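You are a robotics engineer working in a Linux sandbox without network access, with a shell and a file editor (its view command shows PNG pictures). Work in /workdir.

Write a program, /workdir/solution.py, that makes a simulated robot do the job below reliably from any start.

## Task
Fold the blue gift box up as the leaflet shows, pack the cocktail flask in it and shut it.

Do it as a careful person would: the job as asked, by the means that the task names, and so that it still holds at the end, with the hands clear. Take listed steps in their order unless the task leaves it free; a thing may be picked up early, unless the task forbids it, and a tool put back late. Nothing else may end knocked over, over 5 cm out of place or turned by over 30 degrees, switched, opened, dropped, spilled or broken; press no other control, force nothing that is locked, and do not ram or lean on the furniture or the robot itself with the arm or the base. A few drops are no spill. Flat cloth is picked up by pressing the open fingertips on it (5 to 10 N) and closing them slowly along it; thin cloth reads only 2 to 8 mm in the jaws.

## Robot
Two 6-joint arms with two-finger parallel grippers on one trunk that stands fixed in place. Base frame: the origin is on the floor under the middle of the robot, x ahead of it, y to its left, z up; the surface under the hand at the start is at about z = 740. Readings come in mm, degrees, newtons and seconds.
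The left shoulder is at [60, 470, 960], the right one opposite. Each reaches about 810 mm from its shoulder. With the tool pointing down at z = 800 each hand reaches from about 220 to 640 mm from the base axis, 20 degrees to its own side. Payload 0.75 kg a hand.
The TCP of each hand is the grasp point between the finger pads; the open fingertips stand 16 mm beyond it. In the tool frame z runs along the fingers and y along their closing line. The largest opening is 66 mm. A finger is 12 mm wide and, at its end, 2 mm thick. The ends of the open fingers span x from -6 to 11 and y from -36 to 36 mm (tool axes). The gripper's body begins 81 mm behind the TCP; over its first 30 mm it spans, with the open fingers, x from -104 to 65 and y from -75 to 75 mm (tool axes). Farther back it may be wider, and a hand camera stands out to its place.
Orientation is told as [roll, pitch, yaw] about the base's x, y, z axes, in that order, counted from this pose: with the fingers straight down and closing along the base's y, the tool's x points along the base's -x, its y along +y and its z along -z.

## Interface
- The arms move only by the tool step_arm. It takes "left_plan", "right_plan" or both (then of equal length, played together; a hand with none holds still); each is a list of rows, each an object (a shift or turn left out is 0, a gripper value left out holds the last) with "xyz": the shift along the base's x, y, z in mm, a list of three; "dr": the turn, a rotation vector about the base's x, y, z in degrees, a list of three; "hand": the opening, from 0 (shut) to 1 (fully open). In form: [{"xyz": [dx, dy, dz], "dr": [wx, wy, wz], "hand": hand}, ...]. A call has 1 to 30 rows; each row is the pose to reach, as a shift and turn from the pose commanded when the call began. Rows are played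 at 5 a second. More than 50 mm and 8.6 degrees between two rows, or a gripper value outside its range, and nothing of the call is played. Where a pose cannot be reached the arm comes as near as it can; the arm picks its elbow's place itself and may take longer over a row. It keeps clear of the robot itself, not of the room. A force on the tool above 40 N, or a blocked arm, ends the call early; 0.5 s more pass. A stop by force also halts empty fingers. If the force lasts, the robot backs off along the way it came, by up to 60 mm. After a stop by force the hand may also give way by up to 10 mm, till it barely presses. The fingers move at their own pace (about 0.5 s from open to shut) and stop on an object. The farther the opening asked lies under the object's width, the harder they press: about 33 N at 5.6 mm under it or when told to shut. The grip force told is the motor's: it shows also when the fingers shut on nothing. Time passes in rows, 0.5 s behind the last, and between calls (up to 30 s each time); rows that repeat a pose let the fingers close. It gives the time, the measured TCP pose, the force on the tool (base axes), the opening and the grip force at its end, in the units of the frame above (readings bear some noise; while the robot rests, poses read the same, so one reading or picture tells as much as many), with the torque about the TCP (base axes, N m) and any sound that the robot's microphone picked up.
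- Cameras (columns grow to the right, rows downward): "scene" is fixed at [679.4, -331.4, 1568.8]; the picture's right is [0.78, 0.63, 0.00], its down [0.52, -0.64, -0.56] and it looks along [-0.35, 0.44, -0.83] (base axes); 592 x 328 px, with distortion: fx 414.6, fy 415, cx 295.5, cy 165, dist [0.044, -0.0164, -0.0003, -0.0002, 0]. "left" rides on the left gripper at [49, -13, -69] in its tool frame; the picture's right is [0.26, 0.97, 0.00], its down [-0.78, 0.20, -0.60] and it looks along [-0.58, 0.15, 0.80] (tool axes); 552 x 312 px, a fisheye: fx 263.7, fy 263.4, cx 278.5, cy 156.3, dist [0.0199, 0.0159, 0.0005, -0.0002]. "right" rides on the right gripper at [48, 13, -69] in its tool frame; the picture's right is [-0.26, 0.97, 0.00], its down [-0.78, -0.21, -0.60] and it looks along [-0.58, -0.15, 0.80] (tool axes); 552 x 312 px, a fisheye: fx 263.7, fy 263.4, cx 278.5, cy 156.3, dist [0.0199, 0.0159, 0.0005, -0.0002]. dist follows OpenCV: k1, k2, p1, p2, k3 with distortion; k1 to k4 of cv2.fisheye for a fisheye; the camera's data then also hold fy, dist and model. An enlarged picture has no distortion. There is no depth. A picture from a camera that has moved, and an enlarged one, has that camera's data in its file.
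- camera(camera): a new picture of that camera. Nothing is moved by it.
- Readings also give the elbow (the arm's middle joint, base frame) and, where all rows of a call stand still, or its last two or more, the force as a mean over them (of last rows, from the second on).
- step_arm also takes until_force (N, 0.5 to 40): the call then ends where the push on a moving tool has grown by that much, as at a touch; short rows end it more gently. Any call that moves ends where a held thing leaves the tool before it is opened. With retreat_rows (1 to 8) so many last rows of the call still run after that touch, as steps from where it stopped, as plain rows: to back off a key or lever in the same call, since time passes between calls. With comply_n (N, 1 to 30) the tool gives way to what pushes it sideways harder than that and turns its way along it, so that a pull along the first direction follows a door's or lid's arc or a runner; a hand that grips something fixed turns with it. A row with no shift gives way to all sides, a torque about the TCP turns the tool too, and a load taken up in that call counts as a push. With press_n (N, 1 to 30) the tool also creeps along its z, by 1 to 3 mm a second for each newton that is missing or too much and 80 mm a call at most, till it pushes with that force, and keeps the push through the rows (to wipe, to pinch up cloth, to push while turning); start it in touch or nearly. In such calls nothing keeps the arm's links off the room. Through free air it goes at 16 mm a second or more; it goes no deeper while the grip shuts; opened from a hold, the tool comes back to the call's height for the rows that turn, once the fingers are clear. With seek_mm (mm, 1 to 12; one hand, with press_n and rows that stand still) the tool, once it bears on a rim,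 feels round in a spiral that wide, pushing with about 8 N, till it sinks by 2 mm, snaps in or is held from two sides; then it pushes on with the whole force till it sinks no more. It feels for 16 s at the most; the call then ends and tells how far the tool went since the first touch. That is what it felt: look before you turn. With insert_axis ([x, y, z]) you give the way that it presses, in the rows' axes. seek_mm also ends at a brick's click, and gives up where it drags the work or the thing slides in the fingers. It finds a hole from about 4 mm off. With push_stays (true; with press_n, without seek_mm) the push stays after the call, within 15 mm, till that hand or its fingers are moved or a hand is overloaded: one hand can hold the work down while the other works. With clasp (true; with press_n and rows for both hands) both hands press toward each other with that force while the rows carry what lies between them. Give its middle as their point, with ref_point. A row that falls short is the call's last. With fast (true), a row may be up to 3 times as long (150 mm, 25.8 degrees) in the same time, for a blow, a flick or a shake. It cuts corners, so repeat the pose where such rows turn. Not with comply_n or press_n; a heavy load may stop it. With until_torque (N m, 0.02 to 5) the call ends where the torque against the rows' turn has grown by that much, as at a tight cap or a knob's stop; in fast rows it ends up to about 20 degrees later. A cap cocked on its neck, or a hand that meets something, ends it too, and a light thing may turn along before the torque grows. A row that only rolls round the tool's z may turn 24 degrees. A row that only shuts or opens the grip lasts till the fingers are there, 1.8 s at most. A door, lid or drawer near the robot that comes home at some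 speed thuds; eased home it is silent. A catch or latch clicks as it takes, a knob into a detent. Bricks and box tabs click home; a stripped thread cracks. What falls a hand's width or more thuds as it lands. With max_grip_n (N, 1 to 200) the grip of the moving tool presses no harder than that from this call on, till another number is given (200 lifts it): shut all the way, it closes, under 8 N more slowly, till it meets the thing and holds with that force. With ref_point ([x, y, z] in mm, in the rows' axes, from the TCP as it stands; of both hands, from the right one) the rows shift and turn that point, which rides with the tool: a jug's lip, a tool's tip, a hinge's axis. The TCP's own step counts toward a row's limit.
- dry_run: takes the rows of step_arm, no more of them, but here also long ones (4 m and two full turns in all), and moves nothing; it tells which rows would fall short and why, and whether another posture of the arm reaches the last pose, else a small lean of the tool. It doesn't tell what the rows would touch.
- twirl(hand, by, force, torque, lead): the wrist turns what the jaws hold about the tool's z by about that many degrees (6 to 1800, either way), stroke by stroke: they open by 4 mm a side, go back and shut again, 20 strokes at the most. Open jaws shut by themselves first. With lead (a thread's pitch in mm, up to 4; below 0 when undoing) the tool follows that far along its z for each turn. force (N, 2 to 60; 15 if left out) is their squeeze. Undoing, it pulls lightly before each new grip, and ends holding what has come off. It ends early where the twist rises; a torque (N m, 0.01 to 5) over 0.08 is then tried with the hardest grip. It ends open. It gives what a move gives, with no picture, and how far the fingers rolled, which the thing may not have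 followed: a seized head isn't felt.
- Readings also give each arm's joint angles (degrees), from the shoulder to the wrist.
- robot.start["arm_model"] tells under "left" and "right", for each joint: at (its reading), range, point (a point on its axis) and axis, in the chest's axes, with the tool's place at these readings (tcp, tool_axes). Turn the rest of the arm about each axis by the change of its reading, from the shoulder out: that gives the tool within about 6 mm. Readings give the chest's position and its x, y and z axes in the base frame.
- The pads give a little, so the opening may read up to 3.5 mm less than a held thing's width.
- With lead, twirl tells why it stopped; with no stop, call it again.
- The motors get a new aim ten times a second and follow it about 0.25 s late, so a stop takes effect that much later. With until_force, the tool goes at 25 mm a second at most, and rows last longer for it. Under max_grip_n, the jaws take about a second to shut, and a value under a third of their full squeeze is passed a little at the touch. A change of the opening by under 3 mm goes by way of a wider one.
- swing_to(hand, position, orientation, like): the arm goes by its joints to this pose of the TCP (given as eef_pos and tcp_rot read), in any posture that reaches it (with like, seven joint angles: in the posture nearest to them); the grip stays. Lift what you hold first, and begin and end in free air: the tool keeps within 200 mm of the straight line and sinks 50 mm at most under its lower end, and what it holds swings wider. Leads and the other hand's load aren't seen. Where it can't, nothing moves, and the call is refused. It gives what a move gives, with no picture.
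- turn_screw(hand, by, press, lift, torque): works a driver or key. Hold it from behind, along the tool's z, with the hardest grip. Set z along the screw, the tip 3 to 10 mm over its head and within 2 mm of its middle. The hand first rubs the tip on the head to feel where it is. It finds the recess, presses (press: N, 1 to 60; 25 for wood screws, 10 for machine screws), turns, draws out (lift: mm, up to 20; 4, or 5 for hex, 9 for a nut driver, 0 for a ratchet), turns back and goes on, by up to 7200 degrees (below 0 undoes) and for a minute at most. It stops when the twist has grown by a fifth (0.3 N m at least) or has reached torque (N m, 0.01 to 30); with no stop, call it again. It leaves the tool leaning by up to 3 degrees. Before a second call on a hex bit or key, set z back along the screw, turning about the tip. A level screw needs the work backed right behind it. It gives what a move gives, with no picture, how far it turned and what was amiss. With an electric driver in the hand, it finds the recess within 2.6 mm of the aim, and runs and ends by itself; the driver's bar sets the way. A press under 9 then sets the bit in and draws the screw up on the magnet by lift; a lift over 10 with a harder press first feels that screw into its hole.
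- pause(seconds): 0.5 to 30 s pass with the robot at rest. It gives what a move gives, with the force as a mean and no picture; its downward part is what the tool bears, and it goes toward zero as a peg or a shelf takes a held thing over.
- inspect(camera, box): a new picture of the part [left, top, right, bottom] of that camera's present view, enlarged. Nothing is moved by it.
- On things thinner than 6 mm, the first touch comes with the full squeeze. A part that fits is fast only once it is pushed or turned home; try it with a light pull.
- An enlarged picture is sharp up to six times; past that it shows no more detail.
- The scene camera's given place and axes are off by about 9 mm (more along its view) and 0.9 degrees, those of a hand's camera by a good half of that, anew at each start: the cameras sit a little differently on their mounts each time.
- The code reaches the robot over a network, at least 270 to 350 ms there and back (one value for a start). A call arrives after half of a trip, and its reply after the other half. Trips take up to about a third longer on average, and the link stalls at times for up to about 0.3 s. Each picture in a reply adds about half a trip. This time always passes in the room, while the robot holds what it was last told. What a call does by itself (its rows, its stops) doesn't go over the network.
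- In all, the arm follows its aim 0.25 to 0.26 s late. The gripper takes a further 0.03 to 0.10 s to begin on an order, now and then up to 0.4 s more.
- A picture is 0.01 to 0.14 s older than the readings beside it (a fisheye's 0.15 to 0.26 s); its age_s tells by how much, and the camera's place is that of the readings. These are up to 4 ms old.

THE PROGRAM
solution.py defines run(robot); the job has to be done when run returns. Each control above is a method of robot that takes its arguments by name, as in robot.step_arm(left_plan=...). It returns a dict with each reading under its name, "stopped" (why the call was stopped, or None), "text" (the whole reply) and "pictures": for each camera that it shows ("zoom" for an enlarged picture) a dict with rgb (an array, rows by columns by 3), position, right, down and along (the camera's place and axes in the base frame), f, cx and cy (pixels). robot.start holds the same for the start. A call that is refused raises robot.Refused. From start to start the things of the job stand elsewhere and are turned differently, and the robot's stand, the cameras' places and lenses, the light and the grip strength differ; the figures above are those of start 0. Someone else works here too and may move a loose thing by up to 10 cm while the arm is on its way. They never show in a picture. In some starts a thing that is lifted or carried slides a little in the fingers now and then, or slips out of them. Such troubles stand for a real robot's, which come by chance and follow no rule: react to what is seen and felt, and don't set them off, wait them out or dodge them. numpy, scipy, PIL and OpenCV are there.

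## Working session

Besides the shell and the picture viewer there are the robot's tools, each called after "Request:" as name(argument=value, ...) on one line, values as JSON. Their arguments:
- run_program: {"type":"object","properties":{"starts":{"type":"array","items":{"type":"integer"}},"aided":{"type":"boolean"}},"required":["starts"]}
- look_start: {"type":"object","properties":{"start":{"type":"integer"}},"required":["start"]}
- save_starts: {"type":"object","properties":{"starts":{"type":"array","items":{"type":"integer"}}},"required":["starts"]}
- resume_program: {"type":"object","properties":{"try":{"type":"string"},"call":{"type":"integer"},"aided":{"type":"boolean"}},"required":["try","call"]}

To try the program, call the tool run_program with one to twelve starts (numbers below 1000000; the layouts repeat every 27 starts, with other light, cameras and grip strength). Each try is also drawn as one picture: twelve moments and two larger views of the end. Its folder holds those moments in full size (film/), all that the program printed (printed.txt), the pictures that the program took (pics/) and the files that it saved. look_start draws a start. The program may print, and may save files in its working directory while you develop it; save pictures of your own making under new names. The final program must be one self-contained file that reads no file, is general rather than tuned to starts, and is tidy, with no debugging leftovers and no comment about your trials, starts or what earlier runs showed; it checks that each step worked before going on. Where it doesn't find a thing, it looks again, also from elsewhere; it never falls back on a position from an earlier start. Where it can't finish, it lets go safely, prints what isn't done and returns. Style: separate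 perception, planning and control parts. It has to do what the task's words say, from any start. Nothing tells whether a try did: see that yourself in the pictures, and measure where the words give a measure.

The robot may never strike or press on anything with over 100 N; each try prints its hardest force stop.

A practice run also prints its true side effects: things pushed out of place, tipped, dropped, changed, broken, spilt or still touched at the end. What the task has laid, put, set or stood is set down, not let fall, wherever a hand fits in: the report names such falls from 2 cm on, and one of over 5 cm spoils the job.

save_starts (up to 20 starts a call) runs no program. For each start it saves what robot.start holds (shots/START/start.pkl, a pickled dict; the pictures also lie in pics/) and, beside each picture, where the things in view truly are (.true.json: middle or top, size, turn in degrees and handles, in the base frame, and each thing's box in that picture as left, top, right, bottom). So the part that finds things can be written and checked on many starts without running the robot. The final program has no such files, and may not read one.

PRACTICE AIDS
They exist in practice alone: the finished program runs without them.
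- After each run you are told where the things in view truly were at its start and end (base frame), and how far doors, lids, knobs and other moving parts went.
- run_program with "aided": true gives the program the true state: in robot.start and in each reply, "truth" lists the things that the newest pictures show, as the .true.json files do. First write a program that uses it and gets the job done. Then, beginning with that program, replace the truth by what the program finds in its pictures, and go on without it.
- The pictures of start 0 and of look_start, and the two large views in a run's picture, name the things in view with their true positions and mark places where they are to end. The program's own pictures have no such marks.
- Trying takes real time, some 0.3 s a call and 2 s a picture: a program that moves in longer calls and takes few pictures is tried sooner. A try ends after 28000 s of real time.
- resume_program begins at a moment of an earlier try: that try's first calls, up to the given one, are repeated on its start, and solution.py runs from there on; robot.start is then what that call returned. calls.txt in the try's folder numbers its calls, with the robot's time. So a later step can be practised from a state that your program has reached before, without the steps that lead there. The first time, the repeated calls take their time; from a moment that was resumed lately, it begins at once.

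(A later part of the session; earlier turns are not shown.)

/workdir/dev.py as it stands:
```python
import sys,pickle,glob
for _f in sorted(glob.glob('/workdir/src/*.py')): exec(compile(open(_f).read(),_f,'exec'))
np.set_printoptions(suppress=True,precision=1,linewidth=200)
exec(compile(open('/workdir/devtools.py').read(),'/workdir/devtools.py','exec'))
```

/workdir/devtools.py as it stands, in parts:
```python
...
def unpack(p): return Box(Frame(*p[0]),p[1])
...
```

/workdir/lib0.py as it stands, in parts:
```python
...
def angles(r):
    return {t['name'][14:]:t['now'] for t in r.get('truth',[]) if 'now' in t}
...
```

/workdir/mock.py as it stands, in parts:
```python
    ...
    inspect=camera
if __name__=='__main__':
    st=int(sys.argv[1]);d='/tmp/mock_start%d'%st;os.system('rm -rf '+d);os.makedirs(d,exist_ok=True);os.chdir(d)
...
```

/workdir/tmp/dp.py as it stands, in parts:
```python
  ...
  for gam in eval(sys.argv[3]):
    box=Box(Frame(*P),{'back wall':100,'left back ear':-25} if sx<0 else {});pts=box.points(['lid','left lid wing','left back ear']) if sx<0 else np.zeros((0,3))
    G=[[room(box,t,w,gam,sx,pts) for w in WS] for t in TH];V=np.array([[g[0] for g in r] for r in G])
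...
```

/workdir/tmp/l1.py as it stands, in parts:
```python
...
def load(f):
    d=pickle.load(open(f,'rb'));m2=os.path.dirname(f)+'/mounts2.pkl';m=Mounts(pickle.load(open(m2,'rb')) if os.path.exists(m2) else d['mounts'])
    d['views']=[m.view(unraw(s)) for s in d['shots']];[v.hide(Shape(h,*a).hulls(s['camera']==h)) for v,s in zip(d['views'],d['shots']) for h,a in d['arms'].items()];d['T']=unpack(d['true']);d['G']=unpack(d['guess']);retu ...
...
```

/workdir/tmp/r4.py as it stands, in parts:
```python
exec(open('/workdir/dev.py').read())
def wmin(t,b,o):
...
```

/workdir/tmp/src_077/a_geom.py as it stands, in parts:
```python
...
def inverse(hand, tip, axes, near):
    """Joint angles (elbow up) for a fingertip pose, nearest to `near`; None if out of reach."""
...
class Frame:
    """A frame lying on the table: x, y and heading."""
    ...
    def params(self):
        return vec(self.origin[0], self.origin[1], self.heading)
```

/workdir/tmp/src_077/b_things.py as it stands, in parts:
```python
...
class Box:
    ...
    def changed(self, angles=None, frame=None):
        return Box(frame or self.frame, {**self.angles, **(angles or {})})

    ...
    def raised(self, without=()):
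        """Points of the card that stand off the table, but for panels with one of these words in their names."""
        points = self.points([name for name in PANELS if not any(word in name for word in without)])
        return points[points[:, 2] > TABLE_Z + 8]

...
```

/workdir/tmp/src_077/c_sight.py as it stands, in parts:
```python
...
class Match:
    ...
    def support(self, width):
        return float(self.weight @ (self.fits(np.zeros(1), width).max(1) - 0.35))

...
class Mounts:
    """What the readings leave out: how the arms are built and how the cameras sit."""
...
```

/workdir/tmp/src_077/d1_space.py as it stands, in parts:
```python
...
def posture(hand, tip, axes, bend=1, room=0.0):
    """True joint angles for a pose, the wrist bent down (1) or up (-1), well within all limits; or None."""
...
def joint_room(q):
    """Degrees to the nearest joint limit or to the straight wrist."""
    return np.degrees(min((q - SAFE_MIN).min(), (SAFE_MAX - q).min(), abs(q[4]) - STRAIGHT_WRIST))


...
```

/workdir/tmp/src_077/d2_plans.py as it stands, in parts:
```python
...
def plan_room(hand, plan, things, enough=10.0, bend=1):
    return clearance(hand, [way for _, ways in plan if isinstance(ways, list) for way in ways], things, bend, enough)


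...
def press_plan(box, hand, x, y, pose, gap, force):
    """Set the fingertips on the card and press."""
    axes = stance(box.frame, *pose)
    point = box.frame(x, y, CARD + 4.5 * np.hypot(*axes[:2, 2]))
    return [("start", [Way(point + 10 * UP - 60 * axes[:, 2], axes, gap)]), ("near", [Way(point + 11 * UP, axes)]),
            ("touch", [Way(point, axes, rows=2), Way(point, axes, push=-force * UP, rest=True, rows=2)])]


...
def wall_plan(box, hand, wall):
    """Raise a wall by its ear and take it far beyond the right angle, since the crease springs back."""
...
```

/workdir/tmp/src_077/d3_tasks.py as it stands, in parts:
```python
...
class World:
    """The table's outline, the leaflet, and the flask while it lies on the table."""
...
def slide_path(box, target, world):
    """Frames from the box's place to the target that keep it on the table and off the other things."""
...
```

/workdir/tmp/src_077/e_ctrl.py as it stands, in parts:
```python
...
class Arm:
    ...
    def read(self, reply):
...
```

```bash
cd /workdir && cut -c1-200 runs/077_start2/log.txt | head -32; python3 tmp/s1.py 077; for s in 0 5 7 9 13 14 16 18 19 25; do echo "-- $s"; grep -E "places|dragged|slid to|^[0-9]+ \((0|77), -?[0-9]+, \(0," runs/077_start$s/log.txt | sed -e 's/array//g' -e 's/ [lr] \[.*g6[0-9.]*//' | cut -c1-150; done
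```

```text
== survey call 0 t=0
0 leaflet [658.8 322.9 -53.6] 1.00 flask [580.  -99.8 -45.1] 0.72  x=345 y=110 h=76 
free cal [-5.  -0.5  0.2]  0.7640528678975805 [  0.3   0.    0.4  -1.1   0.7  -0.9  -0.8   0.6   2.   -0.   -0.1   0.7  -0.9   2.3   0.2   0.3  -0.    0.7   0.1   0.4  -2.6   1.1   1.3   1.2   2.    1
  -0.   -2.5 -13.9   1.2  -0.2   0.1  -0. ]
46 calibrated 0.76 [  0.1   0.    0.4  -1.1   0.7  -0.9   5.3   2.    2.   -0.   -0.1   0.7  -0.9   2.3   0.2   0.3  -0.    0.5   0.1   0.4  -2.6   1.1   1.3   4.3   3.5   1.3  -0.   -0.2  -2.2   4.3 
  -0.    0.3 -14.3   1.2  -0.2   0.1  -0.2]  
46 leaflet [661.6 303.  -54.2] 1.00 flask [ 599.  -119.2  -43.7] 1.00  
== clear_table call 46 t=102
46 places [array([312.,  95.,   9.]), array([445.,  77., -15.]), array([400.,  80.,   2.]), array([405.,  70.,   0.]), array([420.,  65., -12.]), array([435.,  55.,   3.])]  
49 FLASK [ 597.7 -117.6  -43.2] err [-2.3  1.4 -0.2]  
53 FLASK [ 601.3 -120.6  -43.7] err [ 1.3 -1.6 -0.7]  
53 flask at [ 601.3 -120.6  -43.7]  
54 start r [ -98. -284.   77.] e[ 0.9 -0.2 -0.3] 0.4 F[-14.  12.   1.] g0.0 
55 near r [ -96. -287.   32.] e[-0.2 -1.1 -0.2] 0.3 F[-13.  10.   3.] g0.0 
56 down r [ -93. -289.   15.] e[ 3.1 -2.9  5.1] 1.0 F[-3.  1.  3.] g0.0 
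57 drawn r [-161. -235.    5.] e[ 2.   0.8 -2.2] 0.5 F[13. -9. -5.] g0.0 
58 up r [-152. -244.   72.] e[-0.7  1.1 -4.5] 0.2 F[ 1.  0. -6.] g0.0 
62 FLASK [ 578.  -146.7   -0.9] err [-3.   1.3  1.1]  
== raise_wall_back call 62 t=139
62 (0, -186, (0, 15, 90), 66.0, 13) room 5  
65 LOOK sr [ 0.1  0.  -0. ]  0.2s  
66 start l [   1. -171.   71.] e[ 0.7 -0.  -0.8] 0.3 F[4. 5. 2.] g66.0 
67 near l [   2. -187.   15.] e[ 1.9 -1.4 -0.2] 0.3 F[ 7. 10.  2.] g66.0 
68 touch l [   1. -188.    6.] e[ 1.3 -1.6  1.7] 0.4 F[ 3.  2. 13.] g66.0 
69 dragged 11 l [ -13. -187.    6.] e[27.4  3.4  0. ] 2.6 F[  5. -10.   8.] g65.5 x=326 y=107 h=22 
72 slid to [314.8  96.3  14.6] l [ -14. -185.    6.] e[-1.5  0.1  0.1] 0.3 F[-3. 15.  3.] g66.0 x=315 y=97 h=18 
77 LOOK slr [-0.5  0.4 -0. ]  0.9s  
78 (0, 186, (0, -42, 90), 66.0, 13) room 5  
82 LOOK slr [-0.1  0.2 -0. ]  0.2s  
83 start l [  1. 149.  59.] e[ 0.9  2.8 -1.8] 0.8 F[-2.  6.  1.] g66.0 
84 near l [  0. 189.  17.] e[ 0.3  2.3 -0.4] 0.8 F[-1. -1.  3.] g66.0 
85 touch l [  1. 187.   6.] e[ 1.2  0.4 -0.5] 0.5 F[ 1.  1. 14.] g66.0 
0 ct:g1 rwb:s2p1f1!2 rwf:s2p1f1 psl:a3 rfl:t1 psr:a3 rfr:t1?.70 lr:r3?.67 ll:r4 pf:g2 fw:w2 sl:q0 | DONE
2 ct:g0n1 rwb:s2p1f1!2 rwf:s0p0f0 <the box could not be slid to a good place> rwf:s0p0f0 <the box could not be slid to a good place> rwf:s0p0f0 <the box could not be slid to a good place> | raise the front wall
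3 ct:g0 rwb:s2p1f0!2 <the left arm cannot reach [333. 188. 775.]> rwb:s0p0f0 <the box could not be slid to a good place> rwb:s0p0f0 <the box could not be slid to a good place> | raise the back wall;
5 ct:g0 rwb:s2p1f1 rwf:s2p1f1 psl:a3 rfl:t1 psr:a3 rfr:t1 lr:r2 ll:r2 pf:g1 fw:w2 sl:q0 | DONE
7 ct:g0 rwb:s2p1f1?.70 rwf:s1p1f1 psl:a3 rfl:t1 psr:a3 rfr:t1 lr:r2E4 ll:r2E2 pf:g1 fw:w2 sl:q0 | DONE
9 ct:g1 rwb:s0p1f1 rwf:s1p1f1 psl:a3 rfl:t1 psr:a3 rfr:t1 lr:r2 ll:r2 pf:g1 fw:w2 sl:q0 | DONE
13 ct:g3n1 rwb:s3p1f1!2 rwf:s1p1f1 psl:a3 rfl:t1 psr:a3 rfr:t1 lr:r2E3 ll:r2E3 pf:g1 fw:w2 sl:q0E2 | DONE
14 ct:g1 rwb:s3p2f1 rwf:s1p1f1 psl:a3 rfl:t1 psr:a3 rfr:t1 lr:r2E3 ll:r0!2 <the left hand met something> ll:r0 <the right hand missed the side wall> ll:r2E2 pf:g1 fw:w2 sl:q2 <the tuck flap slipped out of the fingers> sl:q0 <the left hand has no room for its work> sl:q0 <the left hand has no room for its work> | shut the lid (the le
16 ct:g1 rwb:s0p1f1 rwf:s1p1f1 psl:a3 rfl:t1 psr:a3 rfr:t1 lr:r2 ll:r2 pf:g1 fw:w2E2 sl:q0 | DONE
18 ct:g1 rwb:s1p1f1 rwf:s1p1f1 psl:a3 rfl:t1 psr:a3 rfr:t1 lr:r3 ll:r2 pf:g1 fw:w2E2 sl:q3?.58 <the lid did not stay shut> sl:q0 <the left hand has no room for its work> sl:q0 <the left hand has no room for its work> | shut the lid (the le
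19 ct:g1 rwb:s2p1f1 rwf:s2p1f1!2 psl:a3 rfl:t1 psr:a3 rfr:t1 lr:r2E3 ll:r2?.68 pf:g1 fw:w2 sl:q0E3 | DONE
25 ct:g2n1 rwb:s3p1f1 rwf:s1p1f1 psl:a3 rfl:t1 psr:a3 rfr:t1?.65 lr:r2?.63 ll:r2 pf:g1 fw:w2 sl:q0 | DONE
-- 0
47 places [([332.,  95.,   4.]), ([445.,  77., -15.]), ([410.,  95.,  -3.]), ([405.,  70.,   0.]), ([420.,  65., -12.]), ([435.,  55.,   3.])]  
67 (0, 186, (0, 0, 90), 66.0, 13) room 5  
75 dragged 11 x=330 y=152 h=10 stopped in row 3 (left hand): the force on the tool passed its limit at 40 N (the readings are from after the stop); th
75 slid to [325.8 134.2   6.9] stopped in row 3 (left hand): the force on the tool passed its limit at 40 N (the readings are from after the stop); th
81 (0, 186, (0, 0, 90), 66.0, 13) room 5  
89 dragged 7 x=343 y=109 h=6 
92 slid to [332.  95.   4.] x=334 y=93 
141 (0, 186, (0, 0, 90), 66.0, 13) room 5  
149 dragged 7 lbe=-29 bw=77 x=412 y=87 h=-22 
152 slid to [445.  77. -15.] x=415 
158 (0, 186, (0, 0, 90), 66.0, 13) room 5  
166 dragged 7 x=430 y=81 h=-20 
169 slid to [445.  77. -15.] bw=75 
-- 5
47 places [([322.,  95.,   4.]), ([445.,  77., -15.]), ([410.,  95.,  -3.]), ([405.,  70.,   0.]), ([420.,  65., -12.]), ([435.,  55.,   3.])]  
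63 (0, -186, (0, 30, 90), 66.0, 13) room 5  
71 dragged 11 x=311 h=25 
74 slid to [322.  95.   4.] x=304 y=68 
80 (0, -186, (0, 30, 90), 66.0, 13) room 5  
87 dragged 11 x=315 y=94 h=11 
90 slid to [322.  95.   4.] x=313 
139 (0, -186, (0, 0, 90), 66.0, 13) room 5  
146 dragged 11 bw=75 lbe=-28 x=384 y=95 h=-2 
149 slid to [445.  77. -15.] x=415 y=79 h=-5 
155 (0, 186, (0, 0, 90), 66.0, 13) room 5  
163 dragged 11 bw=71 lbe=-24 low=-2 x=436 y=72 h=-15 
166 slid to [445.  77. -15.] x=441 
-- 7
47 places [([302.,  80.,   9.]), ([445.,  62., -15.]), ([390.,  65.,   2.]), ([405.,  70.,   0.]), ([420.,  65., -12.]), ([435.,  55.,   3.])]  
50 (0, -186, (0, 15, 90), 66.0, 13) room 5  
57 dragged 11 x=327 y=118 h=23 
60 slid to [296.4  96.   20.2] x=320 y=107 h=19 
66 (0, 186, (0, -42, 90), 66.0, 13) room 5  
74 dragged 11 x=305 y=91 h=12 
77 slid to [302.  80.   9.] x=303 y=76 h=8 
126 (0, 186, (0, 0, 90), 66.0, 13) room 5  
134 dragged 11 bw=72 lbe=-24 x=425 y=57 h=-19 
137 slid to [445.  62. -15.] lbe=-27 low=-2 x=433 y=60 
-- 9
46 places [([322.,  95.,   4.]), ([445.,  77., -15.]), ([410.,  95.,  -3.]), ([405.,  70.,   0.]), ([420.,  65., -12.]), ([435.,  55.,   3.])]  
110 (0, 186, (0, 0, 90), 66.0, 13) room 5  
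118 dragged 11 low=-2 bw=71 lbe=-23 x=428 y=73 h=-18 
121 slid to [445.  77. -15.] lbe=-26 x=435 y=79 
-- 13
46 places [([302.,  50.,   9.]), ([425.,  47., -20.]), ([380.,  80.,   2.]), ([405.,  70.,   0.]), ([420.,  65., -12.]), ([435.,  55.,   3.])]  
113 (0, -186, (0, 30, 90), 66.0, 13) room 5  
120 dragged 11 x=300 h=77 stopped in row 3 (left hand): the force on the tool passed its limit at 40 N (the readings are from after the stop); the com
120 slid to [296.  148.9  73. ] stopped in row 3 (left hand): the force on the tool passed its limit at 40 N (the readings are from after the stop); t
126 (0, -186, (0, 30, 90), 66.0, 13) room 5  
133 dragged 7 x=314 y=84 h=38 
136 slid to [301.4  76.9  26. ] x=302 y=75 h=35 
142 (77, 80, (0, 0, 90), 42.0, 13) room 5  
150 dragged 7 l [78. 81.  4.] e[ 1.4  2.3 -0.2] 0.9 F[-7. 12. 19.] g41.3 x=304 y=50 h=10 
153 slid to [302.  50.   9.] l [78. 81.  4.] e[-0.1 -0.  -0. ] 0.4 F[-5.  8.  4.] g41.9 y=48 
202 (0, 186, (0, 0, 90), 66.0, 13) room 3  
210 dragged 7 bw=74 lbe=-27 x=407 h=-23 
213 slid to [425.  47. -20.] lbe=-29 x=419 y=53 
-- 14
47 places [([322.,  95.,   4.]), ([445.,  77., -15.]), ([410.,  80.,  -3.]), ([405.,  70.,   0.]), ([420.,  65., -12.]), ([435.,  55.,   3.])]  
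67 (0, 186, (0, -15, 90), 66.0, 13) room 5  
75 dragged 11 x=376 y=83 h=24 
78 slid to [322.  95.   4.] x=381 y=88 
84 (0, 186, (0, 0, 90), 66.0, 13) room 5  
92 dragged 14 x=353 y=99 h=15 
95 slid to [322.  95.   4.] y=105 h=13 
101 (0, 186, (0, 0, 90), 66.0, 13) room 5  
109 dragged 14 x=337 y=101 h=8 
112 slid to [322.  95.   4.] x=318 y=94 h=2 
178 (0, 186, (0, 0, 90), 66.0, 13) room 5  
186 dragged 14 lbe=-25 bw=72 x=428 y=70 h=-17 
189 slid to [445.  77. -15.] lbe=-27 low=-2 x=434 y=73 
-- 16
49 places [([322.,  95.,   4.]), ([445.,  77., -15.]), ([410.,  95.,  -3.]), ([405.,  70.,   0.]), ([420.,  65., -12.]), ([435.,  55.,   3.])]  
114 (0, 186, (0, 0, 90), 66.0, 13) room 5  
122 dragged 11 lbe=-25 bw=72 x=440 y=78 h=-15 
125 slid to [445.  77. -15.] 
-- 18
47 places [([322.,  95.,   4.]), ([445.,  77., -15.]), ([410.,  95.,  -3.]), ([405.,  70.,   0.]), ([420.,  65., -12.]), ([435.,  55.,   3.])]  
67 (0, -186, (0, 15, 90), 66.0, 13) room 5  
74 dragged 11 x=320 y=109 h=11 
77 slid to [312.3 101.2   9.2] x=316 y=103 
126 (0, 186, (0, 0, 90), 66.0, 13) room 5  
134 dragged 11 bw=72 lbe=-26 low=-2 x=429 y=76 h=-18 
137 slid to [445.  77. -15.] lbe=-30 x=436 y=81 
-- 19
34 places [([302., 110.,   9.]), ([445.,  47., -15.]), ([390.,  80.,   2.]), ([405.,  70.,   0.]), ([420.,  65., -12.]), ([435.,  55.,   3.])]  
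54 (0, -186, (0, 0, 90), 66.0, 13) room 5  
61 dragged 11 x=296 y=174 h=33 
64 slid to [287.6 160.2  26.1] x=288 y=163 h=30 
70 (77, 80, (0, 0, 90), 42.0, 13) room 5  
78 dragged 11 l [75. 80.  4.] e[ 3.2  8.7 -0. ] 1.6 F[-7. 13. 23.] g41.5 x=307 y=118 h=10 
81 slid to [302. 110.   9.] l [75. 80.  4.] e[-0.5 -0.  -0. ] 0.1 F[-1.  2. -0.] g41.8 x=303 y=105 
130 (0, 186, (0, -15, 90), 66.0, 13) room 4  
138 dragged 11 x=301 y=98 stopped in row 3 (left hand): the force on the tool passed its limit at 40 N (the readings are from after the stop); the com
138 slid to [314.3  94.3   4.7] stopped in row 3 (left hand): the force on the tool passed its limit at 40 N (the readings are from after the stop); t
144 (0, 186, (0, 0, 90), 66.0, 13) room 5  
152 dragged 7 bw=74 lbe=-28 x=420 y=60 h=-22 
155 slid to [445.  47. -15.] x=423 y=58 
-- 25
48 places [([322.,  95.,   4.]), ([445.,  62., -15.]), ([390.,  80.,   2.]), ([405.,  70.,   0.]), ([420.,  65., -12.]), ([435.,  55.,   3.])]  
98 (0, 186, (0, -42, 90), 66.0, 13) room 5  
106 dragged 11 x=359 y=103 h=30 
109 slid to [322.  95.   4.] x=363 y=110 h=28 
115 (0, 186, (0, 0, -90), 66.0, 13) room 5  
123 dragged 14 x=337 y=96 h=12 
126 slid to [322.  95.   4.] x=339 y=93 h=10 
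132 (0, 186, (0, 0, 90), 66.0, 13) room 5  
140 dragged 14 x=328 h=6 
143 slid to [322.  95.   4.] 
192 (0, 186, (0, 0, 90), 66.0, 13) room 5  
200 dragged 14 lbe=-22 bw=69 low=-2 x=428 y=64 h=-18 
203 slid to [445.  62. -15.] x=433 
```

```bash
cd /workdir && sed -n 1,60p src/a_geom.py && cat src/b_things.py | sed -n 60,171p
```

```text
from contextlib import suppress
from functools import lru_cache, partial
from itertools import product

import numpy as np
import cv2
from scipy.ndimage import map_coordinates
from scipy.optimize import least_squares
from scipy.spatial.distance import cdist
from scipy.spatial.transform import Rotation

# ----------------------------------------------------------------------------
# Geometry and kinematics (mm; angles in degrees unless they are joint angles)
# ----------------------------------------------------------------------------
HANDS = ("left", "right")
SIDE = {"left": 1, "right": -1}
OTHER = {"left": "right", "right": "left"}
TABLE_Z = 740.0
UP = np.array([0.0, 0.0, 1.0])
TIP = 16.0
MAX_GAP = 66.0
TOOL_DOWN = np.diag([-1.0, 1.0, -1.0])
FLANGE = np.array([[0.0, 0, 1], [0, 1, 0], [-1, 0, 0]])
JOINT_MIN = np.radians([-175, -104, 2, -175, -105, -175])
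JOINT_MAX = np.radians([175, 70, 178, 175, 126, 175])
SAFE_MIN = np.radians([-165, -95, 24, -160, -98, -166])
SAFE_MAX = np.radians([165, 66, 165, 160, 120, 166])
STRAIGHT_WRIST = np.radians(12)
UPPER_ARM, FOREARM, HAND_LENGTH = (59.55, 0.0, 300.0), 300.0, 199.8 + TIP


def vec(*values):
    return np.array(values, float)


def unit(v):
    v = np.asarray(v, float)
    return v / (np.linalg.norm(v) + 1e-12)


def sind(a):
    return np.sin(np.radians(a))


def cosd(a):
    return np.cos(np.radians(a))


def wrap(a):
    return (a + 180.0) % 360.0 - 180.0


def turn(rotvec):
    return cv2.Rodrigues(np.radians(np.asarray(rotvec, float)))[0]


def turn_of(matrix):
    return Rotation.from_matrix(matrix).as_rotvec(degrees=True)


        add("back ear", "back wall", 72, 85, 46.5, ear)
        add("lid wing", "lid", 164, 77.3, 41.2, wing)
        add("outer wall", "base", 0, 88.3, 51.2, [(53, 88.3), (53, 139.5), (-53, 139.5), (-53, 88.3)])
        add("wall top", side + " outer wall", 0, 139.5, 6.6,
            [(48.7, 139.5), (48.4, 146.1), (-48.4, 146.1), (-48.7, 139.5)])
        add("inner wall", side + " wall top", 0, 146.1, 47.9,
            [(48.4, 146.1), (45.5, 194), (10, 194), (8.5, 196.5), (-8.5, 196.5), (-10, 194), (-45.5, 194),
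             (-48.4, 146.1)])
    return panels


PANELS = make_panels()


def make_panel_map():
    """For each square millimetre of the flat blank, the number of the panel there (from 1)."""
    image = np.zeros((2 * MAP_MIDDLE, 2 * MAP_MIDDLE), np.uint8)
    for number, panel in enumerate(PANELS.values(), 1):
        cv2.fillPoly(image, [np.round(panel.outline + MAP_MIDDLE).astype(np.int32)], number)
    return image


MAP_MIDDLE = 256
PANEL_MAP = make_panel_map()


def make_rims():
    """Points on cut edges and creases: place, outward direction, the panel's number and that across the crease."""
    names, rims = list(PANELS), []
    for number, panel in enumerate(PANELS.values()):
        for point, normal in zip(panel.rim, panel.normals):
            x, y = np.round(point[:2] + 1.5 * normal[:2]).astype(int) + MAP_MIDDLE
            if panel.parent and abs((point - panel.hinge) @ panel.outward) < 0.1:
                rims.append((point, normal, number, names.index(panel.parent)))
            elif PANEL_MAP[y, x] in (0, number + 1):
                rims.append((point, normal, number, number))
    return [np.array(column) for column in zip(*rims)]


RIM_POINTS, RIM_NORMALS, RIM_PANELS, RIM_PARTNERS = make_rims()


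class Box:
    """Where the box lies and how far each crease is folded (degrees)."""

    def __init__(self, frame, angles=None):
        self.frame = frame
        self.angles = dict.fromkeys(PANELS, 0.0)
        self.angles.update(angles or {})
        self.placements = {"base": (frame.axes, frame.origin)}

    def changed(self, angles=None, frame=None):
        return Box(frame or self.frame, {**self.angles, **(angles or {})})

    def placement(self, name):
        """Rotation and shift that take a panel from the flat blank to where it is."""
        if name not in self.placements:
            panel = PANELS[name]
            axes, origin = self.placement(panel.parent)
            fold = turn(self.angles[name] * vec(panel.outward[1], -panel.outward[0], 0))
            self.placements[name] = axes @ fold, origin + axes @ (panel.hinge - fold @ panel.hinge)
        return self.placements[name]

    def place(self, name, points):
        axes, origin = self.placement(name)
        return np.asarray(points, float) @ axes.T + origin

    def placements_of(self, numbers):
        axes, origins = zip(*map(self.placement, PANELS))
        return np.array(axes)[numbers], np.array(origins)[numbers]

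    def points(self, names=PANELS):
        return np.vstack([self.place(name, PANELS[name].points) for name in names])

    def raised(self, without=()):
        """Points of the card that stand off the table, but for panels with one of these words in their names."""
        points = self.points([name for name in PANELS if not any(word in name for word in without)])
        return points[points[:, 2] > TABLE_Z + 8]

    def footprint(self):
        """Points of the outline that lie low."""
        points = np.vstack([self.place(name, panel.rim[::3]) for name, panel in PANELS.items()])
        return points[points[:, 2] < TABLE_Z + 40]

    def first_hit(self, eye, targets):
        """Where the rays from the eye first meet the card, in parts of the way to their targets."""
        nearest = np.full(len(targets), np.inf)
        for number, name in enumerate(PANELS, 1):
            axes, origin = self.placement(name)
            start, rays = (eye - origin) @ axes, (targets - eye) @ axes
            part = (CARD / 2 - start[2]) / np.where(np.abs(rays[:, 2]) < 1e-6, 1e-6, rays[:, 2])
            x, y = np.clip(start[:2] + part[:, None] * rays[:, :2] + MAP_MIDDLE + 0.5, 0, 2 * MAP_MIDDLE - 1).astype(int).T
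            nearest = np.where((PANEL_MAP[y, x] == number) & (part > 0), np.minimum(nearest, part), nearest)
        return nearest


def grid(xs, ys, z):
    return np.array([(x, y, z) for x in xs for y in ys], float)


def flask_points(frame):
    length, width, height = FLASK_SIZE
    return frame(grid(np.linspace(-length, length, 9) / 2, np.linspace(-width, width, 5) / 2, height))


def leaflet_points(frame, margin=12.0):
    """Points round the leaflet's stand, a little way off it."""
    xs, (ridge, height) = np.linspace(-1, 1, 23) * (LEAFLET_WIDTH / 2 + margin), LEAFLET_TOP
    return frame(np.vstack([grid(xs, [(1 - f) * s * LEAFLET_FOOT + f * ridge + s * margin], f * (height + margin))
                            for s, count in ((-1, 16), (1, 8)) for f in np.linspace(0, 1, count)]))
```

```bash
cd /workdir && ls runs/077_start2 | head -50; cat > tmp/q1.py <<'EOF'
exec(open('/workdir/dev.py').read())
def ck(run,call):
    d=pickle.load(open(glob.glob('/workdir/runs/%s/ck_%03d_*.pkl'%(run,call))[0],'rb'));w=d['world']
    return unpack(d['box']),World(w[0],Frame(*w[1]),None if w[2] is None else Frame(*w[2])),{k:Frame(*p) for k,p in d['places'].items()},Mounts(d['mounts']),d
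if __name__=='__main__':
    box,world,places,m,d=ck('077_start2',135)
    print(box.frame.params(),{k:round(v) for k,v in box.angles.items() if abs(v)>3})
    path=slide_path(box,places['front wall'],world);print([p.params() for p in path])
    for hand,y in product(HANDS,(186,-186)):
        print(hand,y,'support',world.support([box.frame(dx,y,0) for dx in(-50,50)]))
        for lean in (0,15,-15,30,-30,-42):
            for az in (90,-90):
                o=(0,y,(0,lean,az),66,13)
                print('  ',lean,az,[round(plan_room(hand,press_plan(box.changed(frame=f),hand,*o),np.vstack([box.changed(frame=f).raised(),world.points]))) for f in path])
    box,world,places,m,d=ck('077_start3',49)
    b=Box(Frame(306,75,15),{'left back ear':26})
    q=None
    for n,ways in wall_plan(b,'left','back'):
        for w in ways[::2]:
            q=posture('left',w.tip,w.axes) if q is None else inverse('left',w.tip,w.axes,q)
            print(n,w.tip,np.degrees(q-m.builds['left'].offset),round(joint_room(q),1))
    print(np.degrees([JOINT_MIN,JOINT_MAX,SAFE_MIN,SAFE_MAX]))
EOF
python3 tmp/q1.py
```

```text
cal.pkl
calls.txt
ck_046_clear_table.pkl
ck_062_raise_wall_back.pkl
ck_135_raise_wall_front.pkl
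ck_138_raise_wall_front.pkl
ck_141_raise_wall_front.pkl
film
film.png
flask_049.pkl
flask_053.pkl
flask_062.pkl
log.txt
look_065.pkl
look_077.pkl
look_082.pkl
look_092.pkl
look_096.pkl
look_111.pkl
look_115.pkl
look_135.pkl
look_138.pkl
look_141.pkl
pics
printed.txt
solution.py
[300.7  89.7  12.2] {'back wall': 81, 'left back ear': -31}
[array([300.7,  89.7,  12.2]), array([318.8,  88.1,   8.8]), array([336.8,  86.5,   5.4]), array([354.8,  84.9,   2. ]), array([372.9,  83.3,  -1.4]), array([390.9,  81.8,  -4.8]), array([408.9,  80.2,  -8.2]), array([427. ,  78.6, -11.6]), array([445.,  77., -15.])]
left 186 support 52.62823486328125
   0 90 [-11, 10, 10, 10, 10, 10, 10, 10, 10]
   0 -90 [-9, 10, 10, 10, 10, 10, 10, 10, 10]
   15 90 [-19, 8, 10, 10, 10, 10, 10, 10, 9]
   15 -90 [-17, 8, 10, 10, 10, 10, 10, 1, -12]
   -15 90 [-6, 10, 10, 10, 10, 10, 10, 10, 10]
   -15 -90 [-3, 8, 8, 8, 8, 8, 8, 8, 8]
   30 90 [-29, 6, 10, 10, 10, 10, 10, 7, -4]
   30 -90 [-26, 7, 10, 10, 10, 10, -2, -19, -13]
   -30 90 [-5, -5, -5, -5, -5, -5, -5, -5, -5]
   -30 -90 [-11, -11, -11, -11, -11, -11, -11, -11, -11]
   -42 90 [-11, -11, -11, -11, -11, -11, -11, -11, -11]
   -42 -90 [-11, -11, -11, -11, -11, -11, -11, -11, -11]
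left -186 support -4.682435296310338
   0 90 [-99, -99, -99, -99, -99, -99, -99, -99, -99]
   0 -90 [-99, -99, -99, -99, -99, -99, -99, -99, -99]
   15 90 [8, 6, 3, -99, -99, -99, -99, -99, -99]
   15 -90 [7, 6, 3, -99, -99, -99, -99, -99, -99]
   -15 90 [-99, -99, -99, -99, -99, -99, -99, -99, -99]
   -15 -90 [-99, -99, -99, -99, -99, -99, -99, -99, -99]
   30 90 [-11, -11, -11, -11, -11, -11, -11, -11, -99]
   30 -90 [-5, -5, -5, -5, -5, -5, -5, -5, -99]
   -30 90 [-99, -99, -99, -99, -99, -99, -99, -99, -99]
   -30 -90 [-99, -99, -99, -99, -99, -99, -99, -99, -99]
   -42 90 [-99, -99, -99, -99, -99, -99, -99, -99, -99]
   -42 -90 [-99, -99, -99, -99, -99, -99, -99, -99, -99]
right 186 support 52.62823486328125
   0 90 [-99, -99, -99, -99, -99, -99, -99, -99, -99]
   0 -90 [-99, -99, -99, -99, -99, -99, -99, -99, -99]
   15 90 [-99, -99, -99, -99, -99, -99, -99, -99, -99]
   15 -90 [-99, -99, -99, -99, -99, -99, -99, -99, -99]
   -15 90 [-99, -99, -99, -99, -99, -99, -99, -99, -99]
   -15 -90 [-99, -99, -99, -99, -99, -99, -99, -99, -99]
   30 90 [-99, -99, -99, -99, -99, -99, -99, -99, -99]
   30 -90 [-99, -99, -99, -99, -99, -99, -99, -99, -99]
   -30 90 [-99, -99, -99, -99, -99, -99, -99, -99, -99]
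   -30 -90 [-99, -99, -99, -99, -99, -99, -99, -99, -99]
   -42 90 [-99, -99, -99, -99, -99, -99, -99, -99, -99]
   -42 -90 [-99, -99, -99, -99, -99, -99, -99, -99, -99]
right -186 support -4.682435296310338
   0 90 [10, 10, 10, 10, 10, 10, 10, 10, 10]
   0 -90 [10, 10, 10, 10, 10, 10, 10, 10, 10]
   15 90 [8, 8, 8, 8, 8, 8, 8, 8, 8]
   15 -90 [10, 10, 10, 10, 10, 10, 10, 10, 10]
   -15 90 [10, 10, 10, 10, 10, 10, 10, 10, 10]
   -15 -90 [10, 10, 10, 10, 10, 10, 10, 10, 10]
   30 90 [-11, -11, -11, -11, -11, -99, -99, -99, -99]
   30 -90 [-5, -5, -5, -5, -5, -99, -99, -99, -99]
   -30 90 [10, 10, 10, 10, 10, 10, 10, 10, 10]
   -30 -90 [10, 10, 10, 10, 10, 10, 10, 10, 10]
   -42 90 [10, 10, 10, 10, 10, 10, 10, 10, 10]
   -42 -90 [10, 10, 10, 10, 10, 10, 10, 10, 10]
start [374.6 214.8 778.9] [-18.   36.1 105.4 -48.8  64.8  18.9] 30.0
near [372.5 211.2 774.7] [-18.6  36.7 105.6 -49.4  64.1  19.3] 29.5
near [370.6 206.7 771. ] [-19.3  37.2 105.6 -50.1  63.4  19.5] 29.0
in [365.5 196.8 760.9] [-20.8  38.5 105.7 -51.7  61.8  20.2] 27.6
gripped [364.4 191.4 759.1] [-21.6  38.9 105.5 -52.2  61.4  20. ] 27.2
raised [361.2 189.6 758.5] [-21.9  36.7 110.7 -58.1  56.1  30.2] 29.5
raised [357.5 190.7 762.4] [-21.7  33.1 119.4 -71.9  49.7  54. ] 33.0
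raised [353.5 191.  766. ] [-22.3  30.8 126.1 -85.8  46.2  77.1] 31.9
raised [349.2 190.8 769.1] [-23.4  29.4 131.5 -99.6  45.3 100.1] 31.0
raised [344.8 190.5 771.3] [ -23.9   29.8  135.3 -110.8   48.3  122.5] 29.3
raised [340.5 190.1 772.8] [ -24.1   30.9  137.8 -117.7   52.5  141.7] 26.8
raised [336.4 189.5 773.8] [ -23.9   32.3  139.1 -120.2   56.3  158.1] 15.3
over [334.4 189.2 774.1] [ -23.8   32.7  139.4 -120.5   57.4  165.1] 8.2
over [332.4 188.6 774.4] [ -21.3   33.8  136.  -109.8   58.4  174.3] -0.9
over [332.2 186.8 775.3] [-20.2  33.2 128.3 -89.3  56.4 174.6] -1.2
over [331.2 183.2 776.8] [-23.2  31.2 120.6 -68.8  53.8 169.4] 4.0
over [328.1 178.8 777.7] [-28.8  28.4 116.4 -52.2  49.9 162.6] 10.7
over [323.  175.  777.2] [-35.2  25.  116.6 -39.4  42.8 155.1] 18.3
over [317.4 171.8 775.3] [-42.1  22.2 118.8 -24.8  34.5 142.7] 20.2
back [322.3 174.5 777.1] [-36.   24.6 116.9 -37.8  41.8 153.8] 19.5
back [327.6 178.4 777.7] [-29.4  28.  116.4 -51.   49.1 162.1] 11.3
back [331.1 182.9 776.9] [-23.5  31.1 120.1 -67.5  53.6 168.9] 4.5
off [331.1 182.9 776.9] [-23.5  31.1 120.1 -67.5  53.6 168.9] 4.5
[[-175. -104.    2. -175. -105. -175.]
 [ 175.   70.  178.  175.  126.  175.]
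 [-165.  -95.   24. -160.  -98. -166.]
 [ 165.   66.  165.  160.  120.  166.]]
```

```bash
cd /workdir && for s in 14 18; do echo "-- $s"; awk '/== shut_lid/{c++} c==1' runs/077_start$s/log.txt | sed -e 's/  */ /g' | cut -c1-150; done
```

```text
-- 14
== shut_lid call 571 t=1049
571 (18, -1) room 2 
575 LOOK slr [ 0.3 1. -0.5] fw+2 bw+0 l-1 0.4s 
576 start l [ 51. 37. 241.] e[-0.4 -0.8 -1.6] 0.2 F[-14. 11. -5.] g43.9 
577 near l [ 51. 11. 166.] e[-0.1 -1.1 0.2] 0.5 F[ 2. -0. 4.] g43.9 
578 gripped l [ 50. 10. 164.] e[-0.6 -2. -2.1] 0.3 F[-4. 4. 2.] g2.0 
579 half l [ 39. 10. 160.] e[-4.8 -2.9 -0. ] 0.8 F[ 1. -2. 17.] g2.0 l=2 tf=54 t=2 
582 folded l [ 45. 10. 149.] e[-1.6 -2.9 0.9] 0.5 F[-1. 1. 16.] g2.0 bw=90 l=-2 tf=105 x=437 
583 back l [ 25. 9. 157.] e[-8.4 -2.9 -1.6] 1.1 F[-1. -1. 8.] g2.0 l=9 tf=53 x=434 t=0 
584 bent l [-22. 9. 137.] e[-9.2 -3.1 -7.3] 1.3 F[-1. -2. 11.] g2.0 l=36 tf=32 
585 eased l [ 9. 9. 153.] e[-5.3 -2.5 -2.6] 0.9 F[-4. 6. 3.] g2.0 l=16 tf=52 x=439 
586 free l [ 13. 12. 150.] e[-1.7 0.3 -4.7] 0.9 F[-4. 6. 2.] g25.9 
587 off l [-29. 27. 170.] e[-0.3 0.9 -2. ] 0.5 F[ 4. -7. -5.] g25.9 
593 LOOK slr [-0.8 0.5 -0.2] fw+2 bw+1 l-2 tf+2 1.0s 
593 (18,) room 5 
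597 LOOK slr [-0.1 1.3 -0.5] fw+2 bw+0 l-0 0.2s 
598 start l [ 15. 15. 204.] e[ 0.2 -0.5 1.1] 0.3 F[ 9. -8. 2.] g45.9 
599 near l [ 13. 4. 166.] e[ 3.3 1.2 -0.1] 0.2 F[ 2. -2. 4.] g45.9 
600 down l [ 0. 4. 129.] e[ 0.4 2. -2.6] 0.3 F[ 3. -2. 6.] g46.1 l=24 tf=91 
601 formed l [ -5. 3. 112.] e[-1.8 -0.6 -3.2] 0.4 F[ 0. -1. 5.] g46.1 bw=92 l=32 tf=103 x=443 
604 LOOK slr [-1. 1.7 0.1] fw+0 bw-0 l+0 tf+1 0.4s 
605 turned l [-17. 2. 101.] e[-1. -1.3 -1.4] 0.4 F[ 9. -9. 2.] g45.8 l=42 
606 turned l [-25. 2. 88.] e[ 0.4 -1.2 -0.1] 0.3 F[ 6. -8. -1.] g45.9 l=53 
609 LOOK slr [-0.8 1.3 -0.4] fw+1 bw-1 l+1 tf+2 0.4s tf=99 
610 squeezed l [-30. 2. 88.] e[-1.1 -1.8 -0. ] 0.1 F[ 4. -6. -0.] g39.0 l=57 tf=97 x=447 
613 LOOK slr [-2. 1.1 -0.1] fw+2 bw-1 l+1 tf+1 0.4s tf=91 
614 squeezed l [-36. 1. 88.] e[-2.4 -2.1 0.3] 0.2 F[ 2. -4. -1.] g36.8 l=60 tf=85 x=451 
617 LOOK slr [-0.7 1.2 -0.3] fw+1 bw-1 l+1 tf+0 0.4s 
618 turned l [-32. 2. 102.] e[-2.9 -1.2 -4.4] 0.3 F[-8. 7. 1.] g36.9 l=52 tf=74 x=457 
619 turned l [-20. 1. 117.] e[-3.8 -1.5 -5.1] 0.4 F[-11. 9. 1.] g36.9 l=41 tf=72 x=459 h=1 
619 TROUBLE the tuck flap slipped out of the fingers 
627 LOOK slr [-1. 0.2 -0.1] fw+3 bw-1 l+1 tf-1 1.3s l=34 tf=62 
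-- 18
== shut_lid call 473 t=882
473 (18, -1) room 2 
477 LOOK slr [-0.4 0.1 -0.5] fw+1 bw-1 l+1 0.5s 
478 start l [ 50. 36. 242.] e[-1. -0.2 -0. ] 0.3 F[-12. 10. -4.] g44.0 
479 near l [ 51. 11. 165.] e[ 0.1 -0.3 -1.3] 0.3 F[ 1. -1. 4.] g44.0 
480 gripped l [ 50. 12. 164.] e[-0.1 -0.3 -1.7] 0.3 F[ 2. -2. 6.] g2.0 
481 half l [ 47. 11. 160.] e[ 2.1 -1. 0.1] 0.8 F[ 1. -0. 15.] g2.0 tf=57 l=2 t=4 
484 folded l [ 49. 12. 150.] e[ 1.8 -1.1 1.1] 0.6 F[-1. 1. 15.] g2.0 tf=106 l=-1 x=433 
485 back l [ 27. 11. 158.] e[-4.2 -1.4 -0.7] 0.5 F[-0. 0. 6.] g2.0 tf=54 l=7 t=0 
486 bent l [-18. 11. 139.] e[-4.2 -1.1 -4.9] 0.4 F[-0. -3. 11.] g2.0 tf=34 l=35 
487 eased l [ 17. 11. 154.] e[ 0.4 -1.9 -0.7] 0.2 F[-4. 6. 4.] g2.0 tf=57 l=13 
488 free l [ 17. 11. 154.] e[ 0.6 -1.6 -1. ] 0.1 F[ 0. -2. -1.] g26.0 
489 off l [-26. 25. 173.] e[ 0.7 -2.4 1.5] 0.6 F[ 3. -9. -6.] g26.0 
494 LOOK slr [-0.5 0.1 -0.1] fw+2 bw+0 l-1 tf+1 1.4s 
494 (18,) room 5 
498 LOOK slr [-0.6 0.3 -0.1] fw+1 bw+0 l-1 0.3s 
499 start l [ 24. 13. 201.] e[-0.7 -1.1 -2. ] 0.3 F[ 9. -8. 3.] g46.0 
500 near l [ 21. 3. 166.] e[ 3. 0.5 -0.5] 0.4 F[ 2. -1. 4.] g46.0 
501 down l [ 4. 1. 129.] e[-1.7 0.7 -4.6] 0.8 F[10. -9. 2.] g46.0 tf=93 l=24 
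502 formed l [ 2. -1. 118.] e[-2.9 -1.2 -0.7] 0.7 F[ 0. -1. 6.] g46.2 tf=105 l=26 
505 LOOK slr [-0.5 0.2 -0. ] fw+1 bw-0 l-0 tf-4 0.5s tf=112 
506 turned l [ -8. 0. 100.] e[2.3 0.4 0.3] 0.1 F[ 7. -8. 1.] g48.8 bw=92 tf=115 l=36 x=429 
507 turned l [-9. -0. 90.] e[4.9 0. 6.2] 1.0 F[ 5. -5. 3.] g44.0 tf=122 l=40 x=423 
510 agreeing 0.58 tf=120 l=35 x=419 h=2 
513 agreeing 0.59 tf=74 l=28 x=414 
513 LOOK slr [ 1. 1.8 -0.1] fw+1 bw+0 l+35 tf+25 1.8s 
514 squeezed l [15. -1. 96.] e[0. 0. 0.] 0.0 F[ 1. -1. -0.] g41.5 tf=69 l=19 x=401 y=55 stopped in row 3 (left hand): the held thing left the tool; th
515 squeezed l [15. -2. 97.] e[ 0.1 -0.1 0.2] 0.1 F[ 0. -1. -0.] g41.5 
518 agreeing 0.68 
518 LOOK slr [-0.8 0.9 0.2] fw+1 bw-1 l+45 tf+28 0.5s 
519 squeezed l [15. -2. 97.] e[ 0.5 -0.1 0.9] 0.2 F[-1. -2. -1.] g37.5 
522 agreeing 0.69 
522 LOOK slr [-1. 0.9 0.2] fw+1 bw-0 l+45 tf+28 0.7s 
523 turned l [12. 1. 91.] e[ 1.3 2.4 -1.8] 0.5 F[ 7. -9. -3.] g37.8 l=25 
524 loose l [31. 3. 73.] e[7. 1.9 4.2] 1.1 F[-1. 2. 12.] g38.8 tf=93 l=1 x=345 h=0 
525 shut l [44. 1. 75.] e[14.6 0.6 15. ] 2.9 F[-2. 6. 23.] g37.2 tf=102 l=-17 x=338 
526 held l [45. 2. 74.] e[14.5 0.9 14.9] 2.9 F[ 5. -3. 20.] g37.2 
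527 off l [ 47. 16. 127.] e[-1. 0.8 -1.6] 0.4 F[ 0. -2. -5.] g37.2 tf=53 l=-6 x=332 y=61 h=2 t=3 
532 LOOK slr [-0.3 -0.2 0.1] fw+2 bw+0 l-0 tf+35 1.1s tf=55 l=-2 t=0 
532 TROUBLE the lid did not stay shut 
537 LOOK slr [-0.5 -0. -0.2] fw+1 bw-1 l+1 tf+0 1.4s 
```

```bash
cd /workdir && for s in 0 5 7 9 13 16 19 25; do echo "-- $s"; awk '/== shut_lid/{c++} c==1' runs/077_start$s/log.txt | awk '/ bent |eased|down l|formed|turned|loose| shut l|held|LOOK|off l|free/' | sed -e 's/ l \[[^]]*\] e/ e/' -e 's/\] [0-9.]* F\[[^]]*\] g[0-9.]*/]/' -e 's/LOOK [a-z]* \[[^]]*\]/LOOK/' -e 's/ [0-9.]*s / /' -e 's/^[0-9]* //' -e 's/  */ /g' | tr '\n' '|' | cut -c1-900; echo; done
```

```text
-- 0
LOOK fw+1 bw+0 l-0 |bent e[-4.8 -1.9 -5.3] l=35 tf=33 |eased e[-0.7 0.3 -1.1] l=14 tf=55 x=438 y=59 |free e[ 0.4 1. -1.4] |off e[ 0.7 0.6 -1.4] |LOOK fw+2 bw+0 l-1 tf+1 |LOOK fw+1 bw+0 l-0 |down e[ 0.1 0.9 -4. ] l=23 tf=94 |formed e[-0.8 0.7 -2.2] l=28 tf=109 |LOOK fw+1 bw+0 l-0 tf-0 |turned e[-0.3 -0.2 -0.4] bw=92 l=41 |turned e[ 0.1 -0. 0.1] l=52 |LOOK fw+1 bw-0 l+1 tf-1 |turned e[-0.4 -1.6 2. ] l=69 tf=105 x=440 |loose e[-1.1 0.7 -6. ] l=83 fw=83 tf=94 |shut e[-0.1 3. -2.1] l=91 tf=88 |held e[ 0.4 2.7 -2.1] |off e[ 0.2 -1.2 -2.3] |LOOK fw+2 bw-0 l-1 |

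-- 5
LOOK fw+1 bw+0 l-1 |bent e[-4.8 -2.1 -5.6] l=35 tf=33 |eased e[-0.8 0.3 -1.4] l=14 tf=55 x=437 y=57 |free e[ 0.9 0.6 -1.5] |off e[ 0.4 -1.3 -0. ] |LOOK fw+2 bw-0 l+0 tf+1 |LOOK fw+1 bw+0 l-0 |down e[-1.8 0.6 -2.5] l=23 tf=89 |formed e[-2.6 -0.6 -0. ] l=27 tf=104 |LOOK fw+1 bw+1 l-1 tf+1 |turned e[-1.5 -0.7 0.9] l=42 |turned e[-1.3 -1.2 0.6] l=55 |LOOK fw+1 bw-1 l+1 tf+0 |turned e[-3. -2.7 -2.7] l=73 tf=97 x=440 |loose e[-0.8 2.2 -4.6] l=82 tf=94 |shut e[-0.5 4.5 -2.5] l=91 tf=88 |held e[-0.6 4.3 -2.4] |off e[-0.8 0.2 -2.3] |LOOK fw+2 bw-0 l+0 |

-- 7
LOOK fw+1 bw-1 l+1 |bent e[-5.3 -1.6 -6.2] tf=33 l=36 |eased e[-1.2 -0.2 -0.5] tf=54 l=14 y=57 |free e[-0.1 -0.1 -0.1] |off e[0.3 0. 1. ] |LOOK fw+2 bw-0 l+0 tf+2 |LOOK fw+2 bw-0 l-0 |down e[-2. 0.5 -3.3] tf=90 l=22 |formed e[-2.7 0.1 -1.5] tf=102 l=29 |LOOK fw+2 bw+0 l-1 tf+2 |turned e[0.1 0.2 1.4] l=39 bw=92 |turned e[-0.3 0.6 0.7] l=51 |LOOK fw+2 bw-1 l+1 tf+2 tf=105 |turned e[-1.9 -0.3 -1. ] tf=98 l=71 fw=84 x=439 |loose e[ 0.7 3. -3.8] tf=95 l=81 x=437 y=60 h=1 |shut e[ 1.4 4.8 -2.4] tf=88 l=91 |held e[ 1.3 4.8 -2.4] |off e[ 0.9 1.5 -1.8] |LOOK fw+4 bw-1 l+1 |

-- 9
LOOK fw+1 bw+0 l-1 |bent e[-7.8 -1.8 -7.4] l=38 tf=31 |eased e[-2.6 -2.3 -2.3] l=18 tf=52 x=440 |free e[ 0.7 0.1 -1.5] |off e[-0.3 1.6 -2.2] |LOOK fw+1 bw+1 l-2 tf+2 |LOOK fw+1 bw+1 l-1 |down e[-2.2 2.7 -7.1] l=28 tf=94 |formed e[-3.3 1. -5.6] l=33 tf=107 |LOOK fw+1 bw+0 l-0 tf-2 tf=112 |turned e[ 0.8 1.9 -2.7] bw=92 l=36 x=438 |turned e[ 0.2 1. -1. ] l=50 tf=116 x=436 |LOOK fw+1 bw-0 l+1 tf-4 tf=118 x=434 |turned e[ 1.4 1.7 -0.5] l=60 |turned e[1.9 1.7 1.5] l=66 |loose e[0. 0. 0.] l=58 x=432 stopped in row 4 (left hand): the held thing left the tool; the commanded pose is now the measured one|loose e[0. 0. 0.] l=76 tf=104 x=430 stopped in row 7 (left hand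): the held thing left the tool; the commanded pose is now the measured one|loose e[ 0.9 1.2 -0.8] x=427 |shut e[ 0.2 3.4 -1.2] l=91 tf=88 y=58 |held e[ 0.1 3.5 -1.2] |off e[ 0.5 3.3 -2.6] |LOOK fw+2 bw-1 l-7 |

-- 13
LOOK fw+1 bw+0 l-0 |bent e[-7.2 -2.7 -9.5] l=39 tf=30 x=442 |eased e[-4.3 -3.2 -3.9] l=20 tf=50 x=446 |free e[-1.8 -0.4 -4.7] l=18 |off e[ 0.1 0.6 -2.3] |LOOK fw+4 bw-0 l-0 tf+2 |LOOK fw+3 bw-1 l+1 |down e[-0.2 1.1 -3.1] l=26 tf=92 |formed e[-3. 1.2 -3.1] l=32 tf=106 |LOOK fw+2 bw-0 l+0 tf-0 |turned e[0.4 1.1 0.1] l=38 tf=110 bw=92 |turned e[0.4 1.5 1.4] l=51 x=444 |LOOK fw+1 bw-1 l+1 tf-1 |turned e[0. 0. 0.] l=68 tf=106 x=448 y=51 stopped in row 6 (left hand): the held thing left the tool; the commanded pose is now the measured one|turned e[ 0.1 -3. 5.1] tf=104 |loose e[-0.5 3.3 -7.1] l=84 tf=93 x=446 y=55 h=1 |shut e[ 1.5 4.4 -2.3] l=91 tf=88 |held e[ 2. 4.3 -2.1] |off e[ 1.2 1.2 -3.6] |LOOK fw+4 bw-2 l-5 |

-- 16
LOOK fw+1 bw+1 l-2 |bent e[-4.2 -2.7 -5.1] l=34 tf=34 |eased e[-0.1 -1.6 -0.6] l=13 tf=56 y=55 |free e[ 0.2 -1.6 -0.4] |off e[ 0.3 -2.2 1.6] |LOOK fw+2 bw+1 l-2 tf+2 |LOOK fw+2 bw+0 l-1 |down e[-1.8 -0.1 -2.5] l=22 tf=92 |formed e[-3.1 -1.5 0.5] l=25 tf=106 |LOOK fw+1 bw+0 l-1 tf-0 |turned e[-0.8 -1. 1.4] l=41 tf=108 |turned e[-0.9 -1.4 1.7] l=53 |LOOK fw+1 bw-1 l+1 tf-1 |turned e[-3.7 -2.9 1.5] l=71 tf=103 |loose e[-1.5 0.5 -4.1] l=82 tf=94 x=436 |shut e[-0.4 3.2 -1.5] l=91 tf=88 |held e[-0.5 3.1 -1.4] |off e[ 0.6 1.1 -1.7] |LOOK fw+3 bw-1 l-6 |

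-- 19
LOOK fw+1 bw+0 l-0 |bent e[-4.4 -2.3 -3.3] l=34 tf=36 |eased e[-0.9 -1.6 0.1] l=13 tf=56 x=439 |free e[-0.3 -1.2 0.6] |off e[ 0.2 -0.8 2.5] |LOOK fw+3 bw+0 l-1 tf+2 |LOOK fw+2 bw+1 l-3 |down e[ 0.6 2. -4.3] l=21 tf=96 |formed e[-1.9 -0.2 -4.1] l=26 tf=108 |LOOK fw+2 bw+0 l-0 tf+2 tf=113 x=437 |turned e[0.8 1.1 0.5] l=39 bw=92 tf=111 |turned e[1.5 1.2 0.5] l=52 tf=114 |LOOK fw+2 bw-0 l-1 tf+1 tf=111 |turned e[3.5 1.8 4.4] l=67 tf=108 x=442 y=58 |loose e[ 2.2 4.5 -5.2] l=82 tf=94 x=436 y=60 |shut e[ 3.5 5.4 -1.9] l=91 tf=88 |held e[ 3.3 5.5 -1.8] |off e[ 1.7 2.2 -2. ] |LOOK fw+4 bw-1 l-3 |

-- 25
LOOK fw+1 bw-0 l+0 |bent e[-6. -1.9 -6.8] l=36 tf=32 |eased e[-2.7 -1.9 -1.5] l=15 tf=54 |free e[-2.1 -2.2 -1.2] |off e[ 0. -0.6 -0.1] |LOOK fw+2 bw-0 l-0 tf-1 |LOOK fw+2 bw-1 l+1 |down e[-0.5 0.6 -3.1] l=24 tf=90 |formed e[-2.6 -0.5 -1.3] l=28 tf=104 |LOOK fw+1 bw-0 l-1 tf-0 tf=109 bw=92 |turned e[ 0.6 -0.2 -0.3] l=41 |turned e[ 0.4 0.1 -0.1] l=52 |LOOK fw+1 bw-0 l+0 tf+1 |turned e[0. 0. 0.] l=68 tf=104 y=53 stopped in row 6 (left hand): the held thing left the tool; the commanded pose is now the measured one|turned e[-1. -2.8 3. ] tf=102 x=439 |loose e[-0.3 2.2 -5.6] l=83 tf=94 y=55 |shut e[ 1.2 3.8 -2.5] l=91 tf=88 |held e[ 1.3 3.6 -2.4] |off e[ 0. 1.6 -3.5] |LOOK fw+2 bw-1 l-7 |
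```

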